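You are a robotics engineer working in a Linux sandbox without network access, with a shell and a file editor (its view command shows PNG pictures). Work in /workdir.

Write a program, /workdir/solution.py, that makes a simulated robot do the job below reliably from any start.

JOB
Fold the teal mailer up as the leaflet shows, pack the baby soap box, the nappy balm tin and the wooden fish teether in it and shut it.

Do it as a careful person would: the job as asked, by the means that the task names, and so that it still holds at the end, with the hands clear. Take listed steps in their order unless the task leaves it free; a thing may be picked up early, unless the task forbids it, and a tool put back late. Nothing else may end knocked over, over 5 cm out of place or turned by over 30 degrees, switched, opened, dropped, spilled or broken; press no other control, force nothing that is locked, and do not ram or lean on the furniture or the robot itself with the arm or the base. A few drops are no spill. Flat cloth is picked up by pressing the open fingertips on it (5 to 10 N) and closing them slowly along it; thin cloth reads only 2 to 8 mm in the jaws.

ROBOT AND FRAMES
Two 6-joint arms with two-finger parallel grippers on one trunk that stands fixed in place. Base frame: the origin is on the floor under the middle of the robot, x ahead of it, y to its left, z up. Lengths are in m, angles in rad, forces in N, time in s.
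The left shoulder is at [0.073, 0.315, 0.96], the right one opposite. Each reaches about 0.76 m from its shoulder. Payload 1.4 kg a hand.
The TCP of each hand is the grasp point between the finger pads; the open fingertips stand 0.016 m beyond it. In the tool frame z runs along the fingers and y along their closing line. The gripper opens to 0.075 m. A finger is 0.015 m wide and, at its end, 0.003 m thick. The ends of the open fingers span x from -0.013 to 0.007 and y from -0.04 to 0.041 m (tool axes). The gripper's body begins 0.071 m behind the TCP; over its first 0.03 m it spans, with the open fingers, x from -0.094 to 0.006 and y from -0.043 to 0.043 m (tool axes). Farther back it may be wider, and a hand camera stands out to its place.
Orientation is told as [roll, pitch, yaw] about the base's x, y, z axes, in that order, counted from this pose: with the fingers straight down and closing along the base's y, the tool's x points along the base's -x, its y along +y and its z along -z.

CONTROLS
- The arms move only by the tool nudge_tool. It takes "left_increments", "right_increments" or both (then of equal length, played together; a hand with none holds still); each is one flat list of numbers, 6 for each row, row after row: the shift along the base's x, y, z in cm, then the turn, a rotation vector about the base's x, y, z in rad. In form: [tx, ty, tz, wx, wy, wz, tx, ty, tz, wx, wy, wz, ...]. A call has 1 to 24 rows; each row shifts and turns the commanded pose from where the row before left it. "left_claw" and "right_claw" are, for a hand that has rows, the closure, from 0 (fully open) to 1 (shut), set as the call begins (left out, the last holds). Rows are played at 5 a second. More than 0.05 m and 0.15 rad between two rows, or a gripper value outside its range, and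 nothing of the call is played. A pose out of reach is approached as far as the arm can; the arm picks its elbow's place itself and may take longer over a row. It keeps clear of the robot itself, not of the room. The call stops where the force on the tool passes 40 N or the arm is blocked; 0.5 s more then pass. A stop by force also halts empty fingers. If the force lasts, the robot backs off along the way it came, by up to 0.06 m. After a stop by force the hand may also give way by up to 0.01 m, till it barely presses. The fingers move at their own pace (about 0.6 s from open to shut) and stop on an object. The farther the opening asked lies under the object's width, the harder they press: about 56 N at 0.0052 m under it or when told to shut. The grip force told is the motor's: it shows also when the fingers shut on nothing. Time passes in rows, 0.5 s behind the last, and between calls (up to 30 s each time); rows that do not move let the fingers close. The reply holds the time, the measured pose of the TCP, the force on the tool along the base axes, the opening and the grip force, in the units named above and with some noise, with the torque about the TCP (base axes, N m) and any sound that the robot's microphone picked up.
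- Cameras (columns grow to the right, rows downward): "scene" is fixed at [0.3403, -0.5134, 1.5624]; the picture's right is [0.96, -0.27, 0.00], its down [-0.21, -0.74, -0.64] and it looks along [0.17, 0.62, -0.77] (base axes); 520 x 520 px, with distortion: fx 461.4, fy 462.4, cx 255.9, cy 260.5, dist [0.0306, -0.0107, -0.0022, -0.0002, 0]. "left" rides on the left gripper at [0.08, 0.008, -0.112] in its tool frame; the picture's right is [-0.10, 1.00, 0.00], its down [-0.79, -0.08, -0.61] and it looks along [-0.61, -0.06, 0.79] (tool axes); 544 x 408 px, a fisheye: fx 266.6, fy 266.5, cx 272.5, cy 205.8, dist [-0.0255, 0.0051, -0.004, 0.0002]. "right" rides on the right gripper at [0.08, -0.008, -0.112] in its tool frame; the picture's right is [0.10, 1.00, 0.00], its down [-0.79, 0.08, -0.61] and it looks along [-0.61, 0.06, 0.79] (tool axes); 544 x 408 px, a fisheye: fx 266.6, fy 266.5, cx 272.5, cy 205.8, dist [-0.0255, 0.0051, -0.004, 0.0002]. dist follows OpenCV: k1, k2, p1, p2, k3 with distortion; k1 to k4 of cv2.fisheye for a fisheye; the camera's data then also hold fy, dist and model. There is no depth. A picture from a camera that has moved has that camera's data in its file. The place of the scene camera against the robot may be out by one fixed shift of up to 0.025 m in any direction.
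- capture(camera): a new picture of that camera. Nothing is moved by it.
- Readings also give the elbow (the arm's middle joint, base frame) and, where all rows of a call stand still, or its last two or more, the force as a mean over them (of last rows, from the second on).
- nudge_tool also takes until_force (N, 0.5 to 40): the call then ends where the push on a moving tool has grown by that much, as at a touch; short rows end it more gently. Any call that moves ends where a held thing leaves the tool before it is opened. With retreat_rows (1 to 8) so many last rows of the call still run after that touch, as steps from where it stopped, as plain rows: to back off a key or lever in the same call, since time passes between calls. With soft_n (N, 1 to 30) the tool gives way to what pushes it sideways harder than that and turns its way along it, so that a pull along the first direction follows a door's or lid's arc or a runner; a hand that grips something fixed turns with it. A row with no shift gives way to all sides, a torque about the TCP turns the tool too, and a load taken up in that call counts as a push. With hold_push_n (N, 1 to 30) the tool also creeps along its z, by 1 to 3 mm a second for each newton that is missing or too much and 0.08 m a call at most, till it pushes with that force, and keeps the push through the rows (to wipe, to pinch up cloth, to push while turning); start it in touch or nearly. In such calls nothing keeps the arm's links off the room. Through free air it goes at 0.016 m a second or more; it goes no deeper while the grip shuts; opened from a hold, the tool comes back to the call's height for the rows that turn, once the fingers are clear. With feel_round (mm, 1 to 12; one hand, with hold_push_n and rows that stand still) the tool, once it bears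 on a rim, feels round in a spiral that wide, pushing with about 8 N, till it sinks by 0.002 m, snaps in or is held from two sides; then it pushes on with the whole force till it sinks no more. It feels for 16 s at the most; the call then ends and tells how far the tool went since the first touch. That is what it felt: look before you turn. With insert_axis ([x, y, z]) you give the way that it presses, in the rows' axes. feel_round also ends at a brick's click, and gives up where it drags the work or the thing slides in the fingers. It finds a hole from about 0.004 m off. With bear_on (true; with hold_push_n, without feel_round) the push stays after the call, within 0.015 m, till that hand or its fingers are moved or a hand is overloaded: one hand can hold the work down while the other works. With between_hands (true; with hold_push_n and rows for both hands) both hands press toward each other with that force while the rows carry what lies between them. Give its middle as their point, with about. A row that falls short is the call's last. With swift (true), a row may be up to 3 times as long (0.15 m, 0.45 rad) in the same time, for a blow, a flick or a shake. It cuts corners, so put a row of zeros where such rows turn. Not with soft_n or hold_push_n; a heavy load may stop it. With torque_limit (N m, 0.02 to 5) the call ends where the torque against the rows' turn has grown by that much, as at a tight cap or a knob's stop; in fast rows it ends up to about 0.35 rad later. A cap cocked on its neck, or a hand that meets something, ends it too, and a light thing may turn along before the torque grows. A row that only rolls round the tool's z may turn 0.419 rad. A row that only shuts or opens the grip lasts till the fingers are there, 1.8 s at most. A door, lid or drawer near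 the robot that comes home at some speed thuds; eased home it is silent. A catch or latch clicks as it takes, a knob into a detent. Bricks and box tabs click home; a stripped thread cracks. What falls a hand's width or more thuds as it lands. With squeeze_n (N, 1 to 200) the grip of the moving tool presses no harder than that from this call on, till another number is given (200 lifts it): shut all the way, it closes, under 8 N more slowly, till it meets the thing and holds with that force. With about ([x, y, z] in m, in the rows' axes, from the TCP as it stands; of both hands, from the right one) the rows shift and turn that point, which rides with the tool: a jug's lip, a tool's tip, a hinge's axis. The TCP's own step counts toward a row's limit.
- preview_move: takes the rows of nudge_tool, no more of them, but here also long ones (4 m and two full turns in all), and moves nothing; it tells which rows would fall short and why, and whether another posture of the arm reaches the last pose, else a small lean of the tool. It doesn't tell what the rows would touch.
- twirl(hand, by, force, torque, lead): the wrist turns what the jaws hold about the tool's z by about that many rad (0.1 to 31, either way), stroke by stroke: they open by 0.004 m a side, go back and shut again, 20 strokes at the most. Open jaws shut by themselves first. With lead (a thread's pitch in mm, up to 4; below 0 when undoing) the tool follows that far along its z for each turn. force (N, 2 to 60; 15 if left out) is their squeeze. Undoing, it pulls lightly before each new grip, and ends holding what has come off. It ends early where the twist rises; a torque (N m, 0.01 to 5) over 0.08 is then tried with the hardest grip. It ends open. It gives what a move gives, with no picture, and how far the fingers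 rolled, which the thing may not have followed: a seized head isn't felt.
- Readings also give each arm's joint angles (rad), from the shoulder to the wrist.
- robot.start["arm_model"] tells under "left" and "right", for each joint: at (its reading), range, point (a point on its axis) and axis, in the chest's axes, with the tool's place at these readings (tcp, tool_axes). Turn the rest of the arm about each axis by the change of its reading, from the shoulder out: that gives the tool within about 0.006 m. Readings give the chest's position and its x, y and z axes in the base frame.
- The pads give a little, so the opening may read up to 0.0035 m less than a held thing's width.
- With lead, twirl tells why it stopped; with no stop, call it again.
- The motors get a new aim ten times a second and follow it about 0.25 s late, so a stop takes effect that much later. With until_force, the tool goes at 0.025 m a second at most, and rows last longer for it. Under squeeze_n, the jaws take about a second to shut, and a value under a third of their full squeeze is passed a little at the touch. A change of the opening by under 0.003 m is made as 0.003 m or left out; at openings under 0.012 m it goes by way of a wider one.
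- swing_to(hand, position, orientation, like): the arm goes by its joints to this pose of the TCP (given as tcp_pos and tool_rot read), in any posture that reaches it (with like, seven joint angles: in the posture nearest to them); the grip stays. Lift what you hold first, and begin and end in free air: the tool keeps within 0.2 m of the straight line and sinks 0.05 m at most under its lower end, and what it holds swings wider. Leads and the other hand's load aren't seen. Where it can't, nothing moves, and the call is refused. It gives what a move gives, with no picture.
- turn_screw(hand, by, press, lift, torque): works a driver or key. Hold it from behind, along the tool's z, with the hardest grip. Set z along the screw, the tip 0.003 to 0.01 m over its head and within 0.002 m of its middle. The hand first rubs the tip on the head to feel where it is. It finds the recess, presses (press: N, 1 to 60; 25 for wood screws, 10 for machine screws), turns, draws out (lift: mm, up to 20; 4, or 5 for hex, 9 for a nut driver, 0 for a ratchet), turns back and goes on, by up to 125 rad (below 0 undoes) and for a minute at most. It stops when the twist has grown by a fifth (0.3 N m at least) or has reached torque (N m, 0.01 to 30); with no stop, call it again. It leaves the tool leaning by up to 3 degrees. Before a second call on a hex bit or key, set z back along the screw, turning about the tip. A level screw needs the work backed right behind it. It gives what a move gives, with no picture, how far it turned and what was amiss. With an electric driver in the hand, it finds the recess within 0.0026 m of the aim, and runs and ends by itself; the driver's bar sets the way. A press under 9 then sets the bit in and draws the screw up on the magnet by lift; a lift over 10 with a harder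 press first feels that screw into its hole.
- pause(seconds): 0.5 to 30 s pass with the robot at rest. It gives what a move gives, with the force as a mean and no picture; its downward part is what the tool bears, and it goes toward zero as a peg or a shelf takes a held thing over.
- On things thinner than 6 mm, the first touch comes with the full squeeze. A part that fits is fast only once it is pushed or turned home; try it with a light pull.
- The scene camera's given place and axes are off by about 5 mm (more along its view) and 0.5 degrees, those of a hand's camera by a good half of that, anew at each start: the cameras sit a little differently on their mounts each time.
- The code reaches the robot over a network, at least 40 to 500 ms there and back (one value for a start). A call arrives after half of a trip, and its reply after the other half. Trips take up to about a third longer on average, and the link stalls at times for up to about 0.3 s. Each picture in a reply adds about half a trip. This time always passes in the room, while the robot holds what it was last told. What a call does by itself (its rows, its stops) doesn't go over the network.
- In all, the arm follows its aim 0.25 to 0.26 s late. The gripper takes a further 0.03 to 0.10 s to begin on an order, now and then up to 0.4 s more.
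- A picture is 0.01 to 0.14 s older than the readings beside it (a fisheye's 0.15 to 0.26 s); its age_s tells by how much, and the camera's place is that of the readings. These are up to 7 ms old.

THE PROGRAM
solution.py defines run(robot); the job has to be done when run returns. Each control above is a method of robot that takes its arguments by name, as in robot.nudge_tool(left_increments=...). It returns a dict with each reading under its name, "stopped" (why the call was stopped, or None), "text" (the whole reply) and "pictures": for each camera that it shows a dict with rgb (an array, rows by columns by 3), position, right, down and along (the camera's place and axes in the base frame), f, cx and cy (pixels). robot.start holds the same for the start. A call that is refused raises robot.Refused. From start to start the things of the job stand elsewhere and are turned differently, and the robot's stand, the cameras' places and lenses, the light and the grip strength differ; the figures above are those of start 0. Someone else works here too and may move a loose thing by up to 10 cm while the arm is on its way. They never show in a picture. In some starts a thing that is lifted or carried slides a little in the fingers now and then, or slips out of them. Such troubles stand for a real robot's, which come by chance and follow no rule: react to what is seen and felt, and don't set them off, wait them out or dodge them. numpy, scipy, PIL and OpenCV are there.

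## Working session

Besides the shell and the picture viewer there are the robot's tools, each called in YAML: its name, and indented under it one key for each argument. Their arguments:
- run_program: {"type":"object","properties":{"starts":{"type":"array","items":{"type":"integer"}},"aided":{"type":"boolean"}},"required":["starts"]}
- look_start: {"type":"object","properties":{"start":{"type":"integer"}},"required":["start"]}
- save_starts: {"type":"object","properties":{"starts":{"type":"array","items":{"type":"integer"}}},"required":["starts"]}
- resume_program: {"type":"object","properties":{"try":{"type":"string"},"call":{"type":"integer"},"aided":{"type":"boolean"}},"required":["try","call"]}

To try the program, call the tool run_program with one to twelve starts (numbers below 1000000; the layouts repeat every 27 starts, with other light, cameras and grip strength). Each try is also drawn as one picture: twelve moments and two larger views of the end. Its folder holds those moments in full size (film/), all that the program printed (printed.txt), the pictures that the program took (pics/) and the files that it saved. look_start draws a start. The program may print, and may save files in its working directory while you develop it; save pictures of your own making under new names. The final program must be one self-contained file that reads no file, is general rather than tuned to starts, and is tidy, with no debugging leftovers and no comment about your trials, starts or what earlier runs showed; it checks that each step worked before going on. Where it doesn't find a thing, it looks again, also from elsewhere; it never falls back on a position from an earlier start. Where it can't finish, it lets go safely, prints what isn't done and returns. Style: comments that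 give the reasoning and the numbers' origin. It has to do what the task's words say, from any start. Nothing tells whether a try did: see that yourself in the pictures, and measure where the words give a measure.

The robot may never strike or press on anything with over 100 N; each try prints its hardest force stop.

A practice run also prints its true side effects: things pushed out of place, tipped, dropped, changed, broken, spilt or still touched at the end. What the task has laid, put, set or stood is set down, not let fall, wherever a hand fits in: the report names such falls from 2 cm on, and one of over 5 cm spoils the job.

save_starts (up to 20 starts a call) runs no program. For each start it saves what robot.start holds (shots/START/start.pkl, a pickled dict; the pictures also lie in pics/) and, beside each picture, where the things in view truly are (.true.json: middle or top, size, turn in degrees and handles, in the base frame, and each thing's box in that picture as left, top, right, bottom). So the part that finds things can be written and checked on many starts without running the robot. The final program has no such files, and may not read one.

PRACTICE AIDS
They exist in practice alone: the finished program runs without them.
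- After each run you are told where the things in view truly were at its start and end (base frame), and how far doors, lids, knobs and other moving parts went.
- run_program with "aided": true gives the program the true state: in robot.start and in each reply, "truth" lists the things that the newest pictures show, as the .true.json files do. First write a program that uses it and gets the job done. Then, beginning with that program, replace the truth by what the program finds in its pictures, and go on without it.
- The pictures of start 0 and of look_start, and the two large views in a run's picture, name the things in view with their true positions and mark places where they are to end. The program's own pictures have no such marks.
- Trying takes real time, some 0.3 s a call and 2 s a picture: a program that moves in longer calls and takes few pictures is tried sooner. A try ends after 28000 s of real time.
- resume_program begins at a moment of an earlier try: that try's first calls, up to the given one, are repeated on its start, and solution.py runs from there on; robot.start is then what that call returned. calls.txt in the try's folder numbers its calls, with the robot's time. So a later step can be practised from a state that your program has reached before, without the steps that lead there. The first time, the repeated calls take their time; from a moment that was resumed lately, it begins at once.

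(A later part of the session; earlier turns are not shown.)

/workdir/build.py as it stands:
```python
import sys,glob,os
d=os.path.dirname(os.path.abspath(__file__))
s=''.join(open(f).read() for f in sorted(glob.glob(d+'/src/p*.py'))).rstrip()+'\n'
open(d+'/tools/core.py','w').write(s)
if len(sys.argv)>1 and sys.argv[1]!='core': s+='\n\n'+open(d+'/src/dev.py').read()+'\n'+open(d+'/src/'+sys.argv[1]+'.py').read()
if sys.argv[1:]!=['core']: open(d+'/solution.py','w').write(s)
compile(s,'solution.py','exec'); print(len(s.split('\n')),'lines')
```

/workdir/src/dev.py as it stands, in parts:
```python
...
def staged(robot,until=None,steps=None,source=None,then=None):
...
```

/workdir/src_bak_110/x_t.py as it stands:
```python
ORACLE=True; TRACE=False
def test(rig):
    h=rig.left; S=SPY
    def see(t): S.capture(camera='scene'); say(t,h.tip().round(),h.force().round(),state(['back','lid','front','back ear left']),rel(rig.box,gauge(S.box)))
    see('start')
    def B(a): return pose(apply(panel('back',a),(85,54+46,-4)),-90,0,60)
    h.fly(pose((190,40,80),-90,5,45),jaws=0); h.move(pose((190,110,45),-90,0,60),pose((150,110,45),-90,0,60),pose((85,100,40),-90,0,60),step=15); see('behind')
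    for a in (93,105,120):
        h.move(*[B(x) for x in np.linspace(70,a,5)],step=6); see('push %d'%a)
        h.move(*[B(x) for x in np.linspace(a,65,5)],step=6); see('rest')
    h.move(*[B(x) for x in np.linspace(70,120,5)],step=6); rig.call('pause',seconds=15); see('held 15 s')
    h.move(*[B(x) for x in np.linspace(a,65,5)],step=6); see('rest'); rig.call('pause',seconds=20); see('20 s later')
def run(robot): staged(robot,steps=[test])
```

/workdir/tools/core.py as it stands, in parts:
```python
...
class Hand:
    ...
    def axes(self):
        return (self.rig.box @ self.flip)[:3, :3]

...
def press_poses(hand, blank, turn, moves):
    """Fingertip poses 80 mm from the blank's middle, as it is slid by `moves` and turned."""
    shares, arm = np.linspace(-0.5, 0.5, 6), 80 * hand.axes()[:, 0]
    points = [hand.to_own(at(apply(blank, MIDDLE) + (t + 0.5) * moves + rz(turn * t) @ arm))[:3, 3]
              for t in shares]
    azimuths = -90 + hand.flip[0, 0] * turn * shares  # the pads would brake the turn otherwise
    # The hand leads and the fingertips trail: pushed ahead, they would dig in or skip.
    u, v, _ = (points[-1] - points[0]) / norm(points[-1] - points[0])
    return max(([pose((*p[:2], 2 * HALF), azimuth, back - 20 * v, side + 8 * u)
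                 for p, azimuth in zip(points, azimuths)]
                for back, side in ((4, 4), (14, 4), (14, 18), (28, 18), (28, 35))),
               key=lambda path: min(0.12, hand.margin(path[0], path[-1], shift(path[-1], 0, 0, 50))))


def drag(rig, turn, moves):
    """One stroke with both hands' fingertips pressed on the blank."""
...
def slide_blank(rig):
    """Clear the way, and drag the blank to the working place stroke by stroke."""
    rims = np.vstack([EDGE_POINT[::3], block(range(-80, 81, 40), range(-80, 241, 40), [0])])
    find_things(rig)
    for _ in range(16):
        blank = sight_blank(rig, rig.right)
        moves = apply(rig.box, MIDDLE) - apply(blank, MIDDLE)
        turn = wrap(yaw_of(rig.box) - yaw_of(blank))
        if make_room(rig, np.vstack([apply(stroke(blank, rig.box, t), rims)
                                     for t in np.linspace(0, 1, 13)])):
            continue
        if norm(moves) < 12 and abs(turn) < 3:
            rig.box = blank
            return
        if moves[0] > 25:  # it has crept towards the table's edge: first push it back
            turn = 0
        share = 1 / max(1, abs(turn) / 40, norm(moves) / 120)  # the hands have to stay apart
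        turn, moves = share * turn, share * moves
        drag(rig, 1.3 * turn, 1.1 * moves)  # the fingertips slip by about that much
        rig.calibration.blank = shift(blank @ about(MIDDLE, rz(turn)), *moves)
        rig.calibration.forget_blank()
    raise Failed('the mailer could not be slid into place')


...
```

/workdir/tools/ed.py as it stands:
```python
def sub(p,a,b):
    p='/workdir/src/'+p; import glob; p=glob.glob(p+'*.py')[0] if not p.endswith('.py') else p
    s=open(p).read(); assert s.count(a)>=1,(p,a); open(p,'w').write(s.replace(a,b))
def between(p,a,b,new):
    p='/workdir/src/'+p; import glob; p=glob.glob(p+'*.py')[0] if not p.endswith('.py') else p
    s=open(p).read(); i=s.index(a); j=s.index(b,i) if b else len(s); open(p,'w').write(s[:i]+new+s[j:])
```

```bash
cd /workdir && cat runs/130_start49/log.txt | grep -v touch | cut -c1-150
```

```text
resume 0.21287017170096895
exact 0.00041231056256172067
==== test at call 69, t=118, real 0
#71 sight right True surprise 9 err (-0 0 0.0) mid [508.  85.] yaw 54.7
TRY {}
    left lean [-10.  15.]
    right lean [-23.   6.]
     turned -1.2 l lag [ 0. -6.  0.] F [ 0. -5.  4.] r lag [ 4. -7. -3.] F [-2.  6.  8.]
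     turned -2.7 l lag [ 3.  0. -0.] F [ 0. -5.  7.] r lag [ 5. -9. -3.] F [-2.  7.  8.]
     turned -9.2 l lag [ 0.  3. -0.] F [ 5. -9.  9.] r lag [ 2. -9. -2.] F [-1.  6.  7.]
#93 sight right True surprise 4 err (1 -1 -0.5) mid [510.  73.] yaw 45.1
TRY {'press': 14, 'lead': 8}
    left lean [-9. 15.]
    right lean [-23.   6.]
     turned -0.2 l lag [ 1. -3.  0.] F [ 1. -8. 11.] r lag [ 1. -2.  1.] F [-4.  8. 13.]
     turned -3.3 l lag [ 7. -3. -1.] F [ 3. -8. 11.] r lag [-1. -0.  1.] F [-1.  9. 14.]
     turned -11.9 l lag [ 10. -13.  -4.] F [ 3.  1. 13.] r lag [-2.  1.  1.] F [ 0.  8. 13.]
#116 sight right True surprise 3 err (1 -0 -0.1) mid [513.  59.] yaw 33.5
TRY {'press': 3, 'lead': 2}
    left lean [-9. 15.]
    right lean [-23.   6.]
     turned -1.1 l lag [-1. -6.  1.] F [ 1. -4.  2.] r lag [ 1. -1.  0.] F [-2.  5.  3.]
     turned -4.0 l lag [ 1. -8.  0.] F [0. 1. 1.] r lag [-1.  0.  2.] F [-1.  4.  2.]
     turned -7.4 l lag [  4. -12.  -0.] F [0. 3. 4.] r lag [-2.  4.  3.] F [-0.  2.  0.]
#138 sight right True surprise 2 err (1 0 -0.3) mid [492.  51.] yaw 26.4
TRY {'trail': 0, 'trail2': 0}
    left lean [-14.   4.]
    right lean [-27.  18.]
     turned -0.8 l lag [ 0. -1.  1.] F [ 1. -6.  5.] r lag [ 1. -4. -2.] F [-3.  6.  6.]
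     turned -2.9 l lag [2. 2. 0.] F [ 1. -6.  6.] r lag [ 0. -1. -0.] F [-0.  4.  6.]
     turned -5.6 l lag [ 3.  3. -0.] F [ 2. -6.  6.] r lag [-0. -2. -1.] F [-0.  6.  6.]
#160 sight right True surprise 1 err (0 -0 -0.3) mid [493.  46.] yaw 21.1
TRY {'trail': 35}
    left lean [ 6. 16.]
    right lean [-38.   5.]
     turned -0.8 l lag [-2. -1.  2.] F [ 2. -9.  7.] r lag [ 0. -1. -1.] F [-1.  4.  5.]
     turned -4.1 l lag [  1. -19.  12.] F [-1.  5. -1.] r lag [ 1. -1. -0.] F [-1.  4.  5.]
     turned -6.0 l lag [ -1. -10.  -1.] F [ 3. -4.  8.] r lag [-1.  3.  1.] F [2. 2. 6.]
#182 sight right True surprise 2 err (0 1 -0.3) mid [485.  41.] yaw 15.0
TRY {'step': 15}
    left lean [-8. 16.]
    right lean [-24.   5.]
     turned -1.6 l lag [-1. -2.  1.] F [ 0. -5.  5.] r lag [ 2. -6. -2.] F [-1.  5.  6.]
     turned -4.5 l lag [0. 1. 1.] F [ 2. -7.  5.] r lag [ 4. -9. -3.] F [-1.  8.  7.]
     turned -8.4 l lag [ 2. -4. -0.] F [ 3. -4.  7.] r lag [ 3. -3. -1.] F [-1.  4.  5.]
#204 sight right True surprise 1 err (-0 1 -0.1) mid [482.  35.] yaw 6.7
TRY {'lead': 9}
    left lean [-8. 17.]
    right lean [-24.   5.]
     turned -1.2 l lag [ -8. -41.  -4.] F [ 0. -4.  1.] r lag [-2.  3. -2.] F [-0.  6. 12.]
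     turned -2.3 l lag [  5. -40.  -2.] F [ 1. -6.  1.] r lag [ 2.  4. -1.] F [-0.  6. 12.]
     turned -4.3 l lag [ 11. -34.  -0.] F [ 3. -8.  2.] r lag [ 3.  7. -0.] F [ 1.  5. 10.]
#227 sight right True surprise 1 err (-0 1 -0.2) mid [431.  33.] yaw 3.6
TRY {'trail': -15}
    left lean [-19.   3.]
    right lean [-12.  19.]
     turned -1.2 l lag [-1.  0.  1.] F [ 1. -4.  4.] r lag [ 1. -4. -2.] F [-2.  6.  8.]
     turned -2.5 l lag [-0. -6.  1.] F [ 2. -5.  4.] r lag [ 0. -1. -1.] F [-1.  4.  5.]
     turned -4.2 l lag [-3.  8.  1.] F [ 3. -8. 10.] r lag [-0. -0. -1.] F [0. 5. 6.]
PRINT ok 246
```

```bash
cd /workdir && sed -i 's/for k in \[{},.*/for k in [dict(r=120),dict(r=140),dict(r=120,press=14,lead=8),dict(r=155),dict(r=120),dict(r=140),dict(r=120),dict(r=140)]:/' src/x_t.py && python3 build.py x_t; cat src/p1_mailer.py
```

```text
2178 lines
# -------------------------------------------------------------------------------- the mailer

HALF = 1.4  # half the card's thickness; the creases lie in its middle


def cutting_plan():
    """Panels as name: (parent, point on the crease, its axis, outline, the outline's cut edges).

    The sizes are those of the flat blank, measured in rectified pictures. A positive angle folds
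    a panel the way that the leaflet shows.
    """
    def both(half):
        return half + [(-u, v) for u, v in half[::-1]]

    plan = {
        'floor': (None, (0, 0), (1, 0), both([(103.3, -54), (103.3, 54)]), []),
        'front': ('floor', (0, -54), (-1, 0), both([(11.5, -112.6), (99.8, -112.6), (99.8, -54)]),
                  [0, 4]),
        'back': ('floor', (0, 54), (1, 0), both([(99.8, 54), (99.8, 111.9)]), []),
        'lid': ('back', (0, 111.9), (1, 0), both([(92.3, 111.9), (92.3, 216.6)]), []),
        'tuck': ('lid', (0, 216.6), (1, 0),
                 both([(88.5, 216.6), (86.5, 254), (82, 264), (72, 269.7)]), range(7)),
    }
    ear = [(99.8, 57), (146, 57), (150.3, 61), (150.3, 94.3), (126.3, 109.1), (99.8, 110.6)]
    wing = [(92.3, 113.5), (100, 115), (110, 120), (122, 131), (133, 145.3), (141, 159),
            (141, 194), (92.3, 210.2)]
    for s, side in ((1, ' right'), (-1, ' left')):
        for name, parent, outline, cuts in (
                ('front ear', 'front', [(u, -v) for u, v in ear], range(5)),
                ('back ear', 'back', ear, range(5)),
                ('outer', 'floor', [(103.3, -56.1), (161.4, -56.1), (161.4, 56.1), (103.3, 56.1)],
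                 [0, 2]),
                ('top', 'outer' + side, [(161.4, -52), (168.1, -52), (168.1, 52), (161.4, 52)], []),
                ('inner', 'top' + side,
                 [(168.1, -52.1), (224.9, -49.1), (224.9, 49.1), (168.1, 52.1)], range(3)),
                ('wing', 'lid', wing, range(7))):
            plan[name + side] = (parent, (s * outline[0][0], 0), (0, -s),
                                 [(s * u, v) for u, v in outline], cuts)
    return {name: (parent, np.r_[point, 0.0], np.r_[axis, 0.0], np.array(outline, float), cuts)
            for name, (parent, point, axis, outline, cuts) in plan.items()}


PANELS = cutting_plan()
NAMES = list(PANELS)
MIDDLE = (0, 45, 0)  # the flat blank's centre of area
OUTLINE = np.vstack([np.c_[p[3], np.zeros(len(p[3]))] for p in PANELS.values()])


def panel(name, *angles):
    """A panel's frame, given the angles of the creases from the floor out to it."""
    if name == 'floor':
        return at((0, 0, HALF))
    parent, point, axis = PANELS[name][:3]
    return panel(parent, *angles[:-1]) @ about(point, spin(axis, np.radians(angles[-1])))


def panel_frames(angles):
    """For each panel, the transform from the flat blank's coordinates to the mailer's frame."""
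    frames = {'floor': at((0, 0, HALF))}
    for name in NAMES[1:]:
        parent, point, axis = PANELS[name][:3]
        frames[name] = frames[parent] @ about(point, spin(axis, np.radians(angles.get(name, 0))))
    return frames


def carried_by(hinge):
    """Which panels move when this crease is folded."""
    moved = {hinge}
    for name in NAMES:
        if PANELS[name][0] in moved:
            moved.add(name)
    return np.array([name in moved for name in NAMES])


def edge_samples():
    """A point every 5 mm round each panel: its panel, place, outward normal, and if it is cut."""
    rows = []
    for k, (_, _, _, outline, cuts) in enumerate(PANELS.values()):
        for i, (a, b) in enumerate(zip(outline, np.roll(outline, -1, 0))):
            out = np.array([b[1] - a[1], a[0] - b[0]]) / norm(b - a)
            out *= np.sign(out @ (a - outline.mean(0)))
            n = max(1, int(norm(b - a) / 5))
            rows += [(k, np.r_[a + (b - a) * (j + 0.5) / n, 0], np.r_[out, 0], i in cuts)
                     for j in range(n)]
    return [np.array(column) for column in zip(*rows)]


EDGE_PANEL, EDGE_POINT, EDGE_OUT, EDGE_CUT = edge_samples()


def crosses(frames, eye, points, skip=None):
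    """For each point, how far along the sight line from `eye` the first panel is (1 = the point)."""
    first = np.full(len(points), np.inf)
    for k, M in enumerate(frames):
        back = inverse(M)
        o = apply(back, eye)
        d = apply(back, points) - o
        t = -o[2] / np.where(np.abs(d[:, 2]) < 1e-9, 1e-9, d[:, 2])
        outline = PANELS[NAMES[k]][3]
        side = np.roll(outline, -1, 0) - outline
        rel = (o[:2] + t[:, None] * d[:, :2])[:, None] - outline
        area = side[:, 0] * rel[..., 1] - side[:, 1] * rel[..., 0]
        hit = (t > 0) & ((area >= 0).all(1) | (area <= 0).all(1))
        if skip is not None:
            hit &= skip != k
        first = np.where(hit, np.minimum(first, t), first)
    return first
```

resume_program:
  try: "129_start49"
  call: 69
  aided: true

```text
start 49: the program ran to its end; ended at 345 s after 170 calls; force stops 0; side effects: none; picture: runs/131_start49/film.png
truly, at the start (base frame, m): teal mailer middle [0.54, 0.063, 0.741], turned 55.0 degrees; baby soap box middle [0.569, 0.444, 0.749], turned -104.0 degrees; teal mailer inside top [0.536, 0.065, 0.743], turned 55.0 degrees; nappy balm tin middle [0.513, 0.359, 0.749], turned -179.0 degrees; wooden fish teether middle [0.523, -0.408, 0.749], turned -141.0 degrees; teal mailer left lid wing middle [0.34, 0.064, 0.741], turned to 0.0 degrees (shut 90.0, open 0.0); teal mailer left back ear middle [0.402, 0.008, 0.741], turned to 0.0 degrees (shut 90.0, open 0.0); teal mailer left inner wall middle [0.427, -0.098, 0.741], turned to 0.0 degrees (shut 90.0, open 0.0); teal mailer left wall top middle [0.445, -0.072, 0.741], turned to 0.0 degrees (shut 90.0, open 0.0); teal mailer left outer wall middle [0.464, -0.046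, 0.741], turned to -0.0 degrees (shut 90.0, open 0.0); teal mailer lid middle [0.405, 0.157, 0.741], turned to -0.0 degrees (shut 90.0, open 0.0); teal mailer back wall middle [0.471, 0.11, 0.741], turned to -0.0 degrees (shut 90.0, open 0.0); teal mailer tuck flap middle [0.341, 0.201, 0.741], turned to -0.0 degrees (shut 90.0, open 0.0); teal mailer left front ear middle [0.536, -0.085, 0.741], turned to -0.0 degrees (shut 90.0, open 0.0); teal mailer front wall middle [0.607, 0.015, 0.741], turned to 0.0 degrees (shut 90.0, open 0.0); teal mailer right lid wing middle [0.469, 0.25, 0.741], turned to 0.0 degrees (shut 90.0, open 0.0)
truly, at the end (base frame, m): teal mailer middle [0.412, -0.008, 0.742], turned -82.0 degrees; baby soap box middle [0.569, 0.444, 0.749], turned -104.0 degrees; teal mailer inside top [0.416, -0.007, 0.743], turned -82.0 degrees; nappy balm tin middle [0.513, 0.359, 0.749], turned -179.0 degrees; wooden fish teether middle [0.523, -0.408, 0.749], turned -141.0 degrees; teal mailer left wall top middle [0.389, 0.155, 0.742], turned to 0.0 degrees (shut 90.0, open 0.0); teal mailer left outer wall middle [0.393, 0.123, 0.742], turned to 0.0 degrees (shut 90.0, open 0.0); teal mailer left inner wall middle [0.384, 0.187, 0.742], turned to 0.0 degrees (shut 90.0, open 0.0); teal mailer right front ear middle [0.349, -0.142, 0.742], turned to 0.2 degrees (shut 90.0, open 0.0); teal mailer left front ear middle [0.314, 0.103, 0.742], turned to 0.6 degrees (shut 90.0, open 0.0); teal mailer right outer wall middle [0.431, -0.139, 0.742], turned to -0.0 degrees (shut 90.0, open 0.0); teal mailer right wall top middle [0.436, -0.171, 0.742], turned to 0.2 degrees (shut 90.0, open 0.0); teal mailer left back ear middle [0.475, 0.126, 0.742],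 turned to 0.1 degrees (shut 90.0, open 0.0); teal mailer right inner wall middle [0.441, -0.203, 0.742], turned to -0.0 degrees (shut 90.0, open 0.0); teal mailer front wall middle [0.33, -0.02, 0.742], turned to 0.1 degrees (shut 90.0, open 0.0); teal mailer right back ear middle [0.511, -0.119, 0.742], turned to 0.4 degrees (shut 90.0, open 0.0)
truly, parts that move: teal mailer left lid wing turns from 90 (shut) to 0 (open) degrees: 0 at the start, -0.1 to 1 on the way, 0 at the end; teal mailer left back ear turns from 90 (shut) to 0 (open) degrees: 0 at the start, -0.1 to 0.7 on the way, 0.1 at the end; teal mailer left inner wall turns from 90 (shut) to 0 (open) degrees: 0 at the start, 0 to 0 on the way, 0 at the end; teal mailer left wall top turns from 90 (shut) to 0 (open) degrees: 0 at the start, 0 to 0 on the way, 0 at the end; teal mailer left outer wall turns from 90 (shut) to 0 (open) degrees: -0 at the start, -0 to 0.4 on the way, 0 at the end; teal mailer lid turns from 90 (shut) to 0 (open) degrees: -0 at the start, -0 to 0.2 on the way, 0 at the end; teal mailer back wall turns from 90 (shut) to 0 (open) degrees: -0 at the start, -0.3 to -0 on the way, -0 at the end; teal mailer tuck flap turns from 90 (shut) to 0 (open) degrees: -0 at the start, -0 to 0.6 on the way, 0.5 at the end
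ok 239
```

```bash
cd /workdir && cat runs/131_start49/log.txt | grep -v touch | cut -c1-150
```

```text
resume 0.21287017170096895
exact 0.00041231056256172067
==== test at call 69, t=118, real 0
#71 sight right True surprise 9 err (-0 0 0.0) mid [508.  85.] yaw 54.7
TRY {'r': 120}
    left lean [-8. 16.]
    right lean [-23.   6.]
     turned -5.8 l lag [ -0. -10.  -0.] F [-1. -3.  3.] r lag [ 1. -5. -2.] F [-2.  6.  7.]
     turned -17.3 l lag [ 3. -2. -1.] F [ 2. -4.  7.] r lag [ 1. -5. -1.] F [-1.  5.  7.]
     turned -31.8 l lag [  6. -19.   4.] F [-0.  2. -0.] r lag [ 1. -1.  1.] F [-1.  5.  6.]
#93 sight right True surprise 4 err (1 0 -0.2) mid [487.  65.] yaw 27.1
TRY {'r': 140}
    left lean [-8. 17.]
    right lean [-24.   5.]
     turned -6.1 l lag [-1. -8.  0.] F [ 0. -3.  5.] r lag [ 1. -5. -1.] F [-2.  5.  6.]
     turned -19.0 l lag [ 2. -7. -0.] F [ 0. -3.  6.] r lag [ 0. -5.  0.] F [-1.  6.  6.]
     turned -33.2 l lag [  5. -14.   7.] F [-0.  4.  0.] r lag [1. 0. 0.] F [-1.  4.  6.]
#114 sight right True surprise 1 err (1 0 -0.0) mid [475.  46.] yaw -4.8
TRY {'r': 120, 'press': 14, 'lead': 8}
    left lean [-8. 17.]
    right lean [-24.   5.]
     turned -7.3 l lag [ 1. -2.  0.] F [-0. -9. 13.] r lag [-1. -3. -0.] F [-0.  5. 14.]
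     turned -19.8 l lag [3. 3. 0.] F [  4. -10.  15.] r lag [-1. -7. -1.] F [-0.  8. 14.]
     turned -31.5 l lag [ 2.  7. -1.] F [  4. -12.  15.] r lag [-2. -7. -1.] F [ 2.  9. 14.]
#135 sight right True surprise 2 err (-0 1 -0.0) mid [474.  29.] yaw -36.0
TRY {'r': 155}
    left lean [-8. 17.]
    right lean [-24.   4.]
     turned -4.4 l lag [ 4. 20.  1.] F [-2. -8. 10.] r lag [0. 1. 0.] F [-1.  5.  7.]
     turned -23.2 l lag [-2. 27.  1.] F [  1. -11.   9.] r lag [0. 2. 1.] F [0. 4. 6.]
     turned -47.2 l lag [  0. -10.   9.] F [ 2. -5.  3.] r lag [0. 4. 2.] F [0. 4. 5.]
#156 sight right True surprise 2 err (1 1 -0.1) mid [464.  14.] yaw -81.7
TRY {'r': 120}
    left lean [-24.   4.]
    right lean [-8. 18.]
     turned 7.0 l lag [  4. -13.  -2.] F [-1.  6.  9.] r lag [-2. -1.  1.] F [-0. -5.  5.]
     turned 26.3 l lag [  1. -12.  -2.] F [1. 6. 9.] r lag [-2. -4.  1.] F [-0. -5.  5.]
     turned 46.9 l lag [  1. -11.  -1.] F [3. 5. 8.] r lag [-1. -5.  1.] F [ 2. -8.  6.]
#177 sight right True surprise 3 err (-0 1 -0.0) mid [464.   8.] yaw -34.6
TRY {'r': 140}
    left lean [-8. 18.]
    right lean [-24.   4.]
     turned -6.8 l lag [ 3. 12.  2.] F [-1. -9.  8.] r lag [0. 0. 0.] F [-1.  5.  6.]
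     turned -32.7 l lag [  3. -14.   1.] F [ 1. -4.  6.] r lag [0. 5. 0.] F [-0.  4.  4.]
     turned -47.2 l lag [-2.  3. -0.] F [ 3. -7. 10.] r lag [1. 6. 2.] F [2. 1. 7.]
#199 sight right True surprise 2 err (1 1 -0.0) mid [464.   1.] yaw -82.1
TRY {'r': 120}
    left lean [-24.   4.]
    right lean [-8. 18.]
     turned 7.9 l lag [  4. -11.  -2.] F [-1.  5.  8.] r lag [-5. -4.  0.] F [ 1. -5.  5.]
     turned 25.8 l lag [  2. -12.  -1.] F [1. 6. 9.] r lag [-4. -5.  0.] F [ 1. -4.  4.]
     turned 46.1 l lag [  1. -10.  -0.] F [2. 2. 9.] r lag [-2. -5.  0.] F [ 2. -8.  6.]
#220 sight right True surprise 2 err (-1 1 0.1) mid [462.  -3.] yaw -35.8
TRY {'r': 140}
    left lean [-8. 18.]
    right lean [-24.   4.]
     turned -5.7 l lag [ 5. 14.  3.] F [-2. -9.  8.] r lag [-0.  0. -1.] F [-1.  5.  7.]
     turned -31.0 l lag [  2. -13.   1.] F [ 1. -4.  6.] r lag [ 1.  1. -1.] F [-0.  4.  7.]
     turned -45.9 l lag [-1. -0. -1.] F [ 2.  1. 12.] r lag [ 1.  0. -0.] F [-0.  4.  5.]
PRINT ok 239
```

```bash
cd /workdir && python3 - <<'EOF'
import sys; sys.path.insert(0,'tools')
from ed import *
sub('p5','''    """Fingertip poses 80 mm from the blank's middle, as it is slid by `moves` and turned."""
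    shares, arm = np.linspace(-0.5, 0.5, 6), 80 * hand.axes()[:, 0]
''','''    """Fingertip poses on the blank, as it is slid by `moves` and turned about its middle."""
    # The pads grip little better than the table does, so they need the longest lever: 120 mm is
    # the largest circle about the middle that lies on the card all round.
    shares, arm = np.linspace(-0.5, 0.5, 6), 120 * hand.axes()[:, 0]
''')
sub('p5','''        drag(rig, 1.3 * turn, 1.1 * moves)  # the fingertips slip by about that much
''','''        drag(rig, 1.15 * turn + np.sign(turn), 1.1 * moves)  # the fingertips slip by about that much
''')
EOF
cat > src/x_s.py <<'EOF'
TRACE=False
def run(robot): staged(robot,until='lift_wing')
EOF
python3 build.py x_s
```

```text
2146 lines
```

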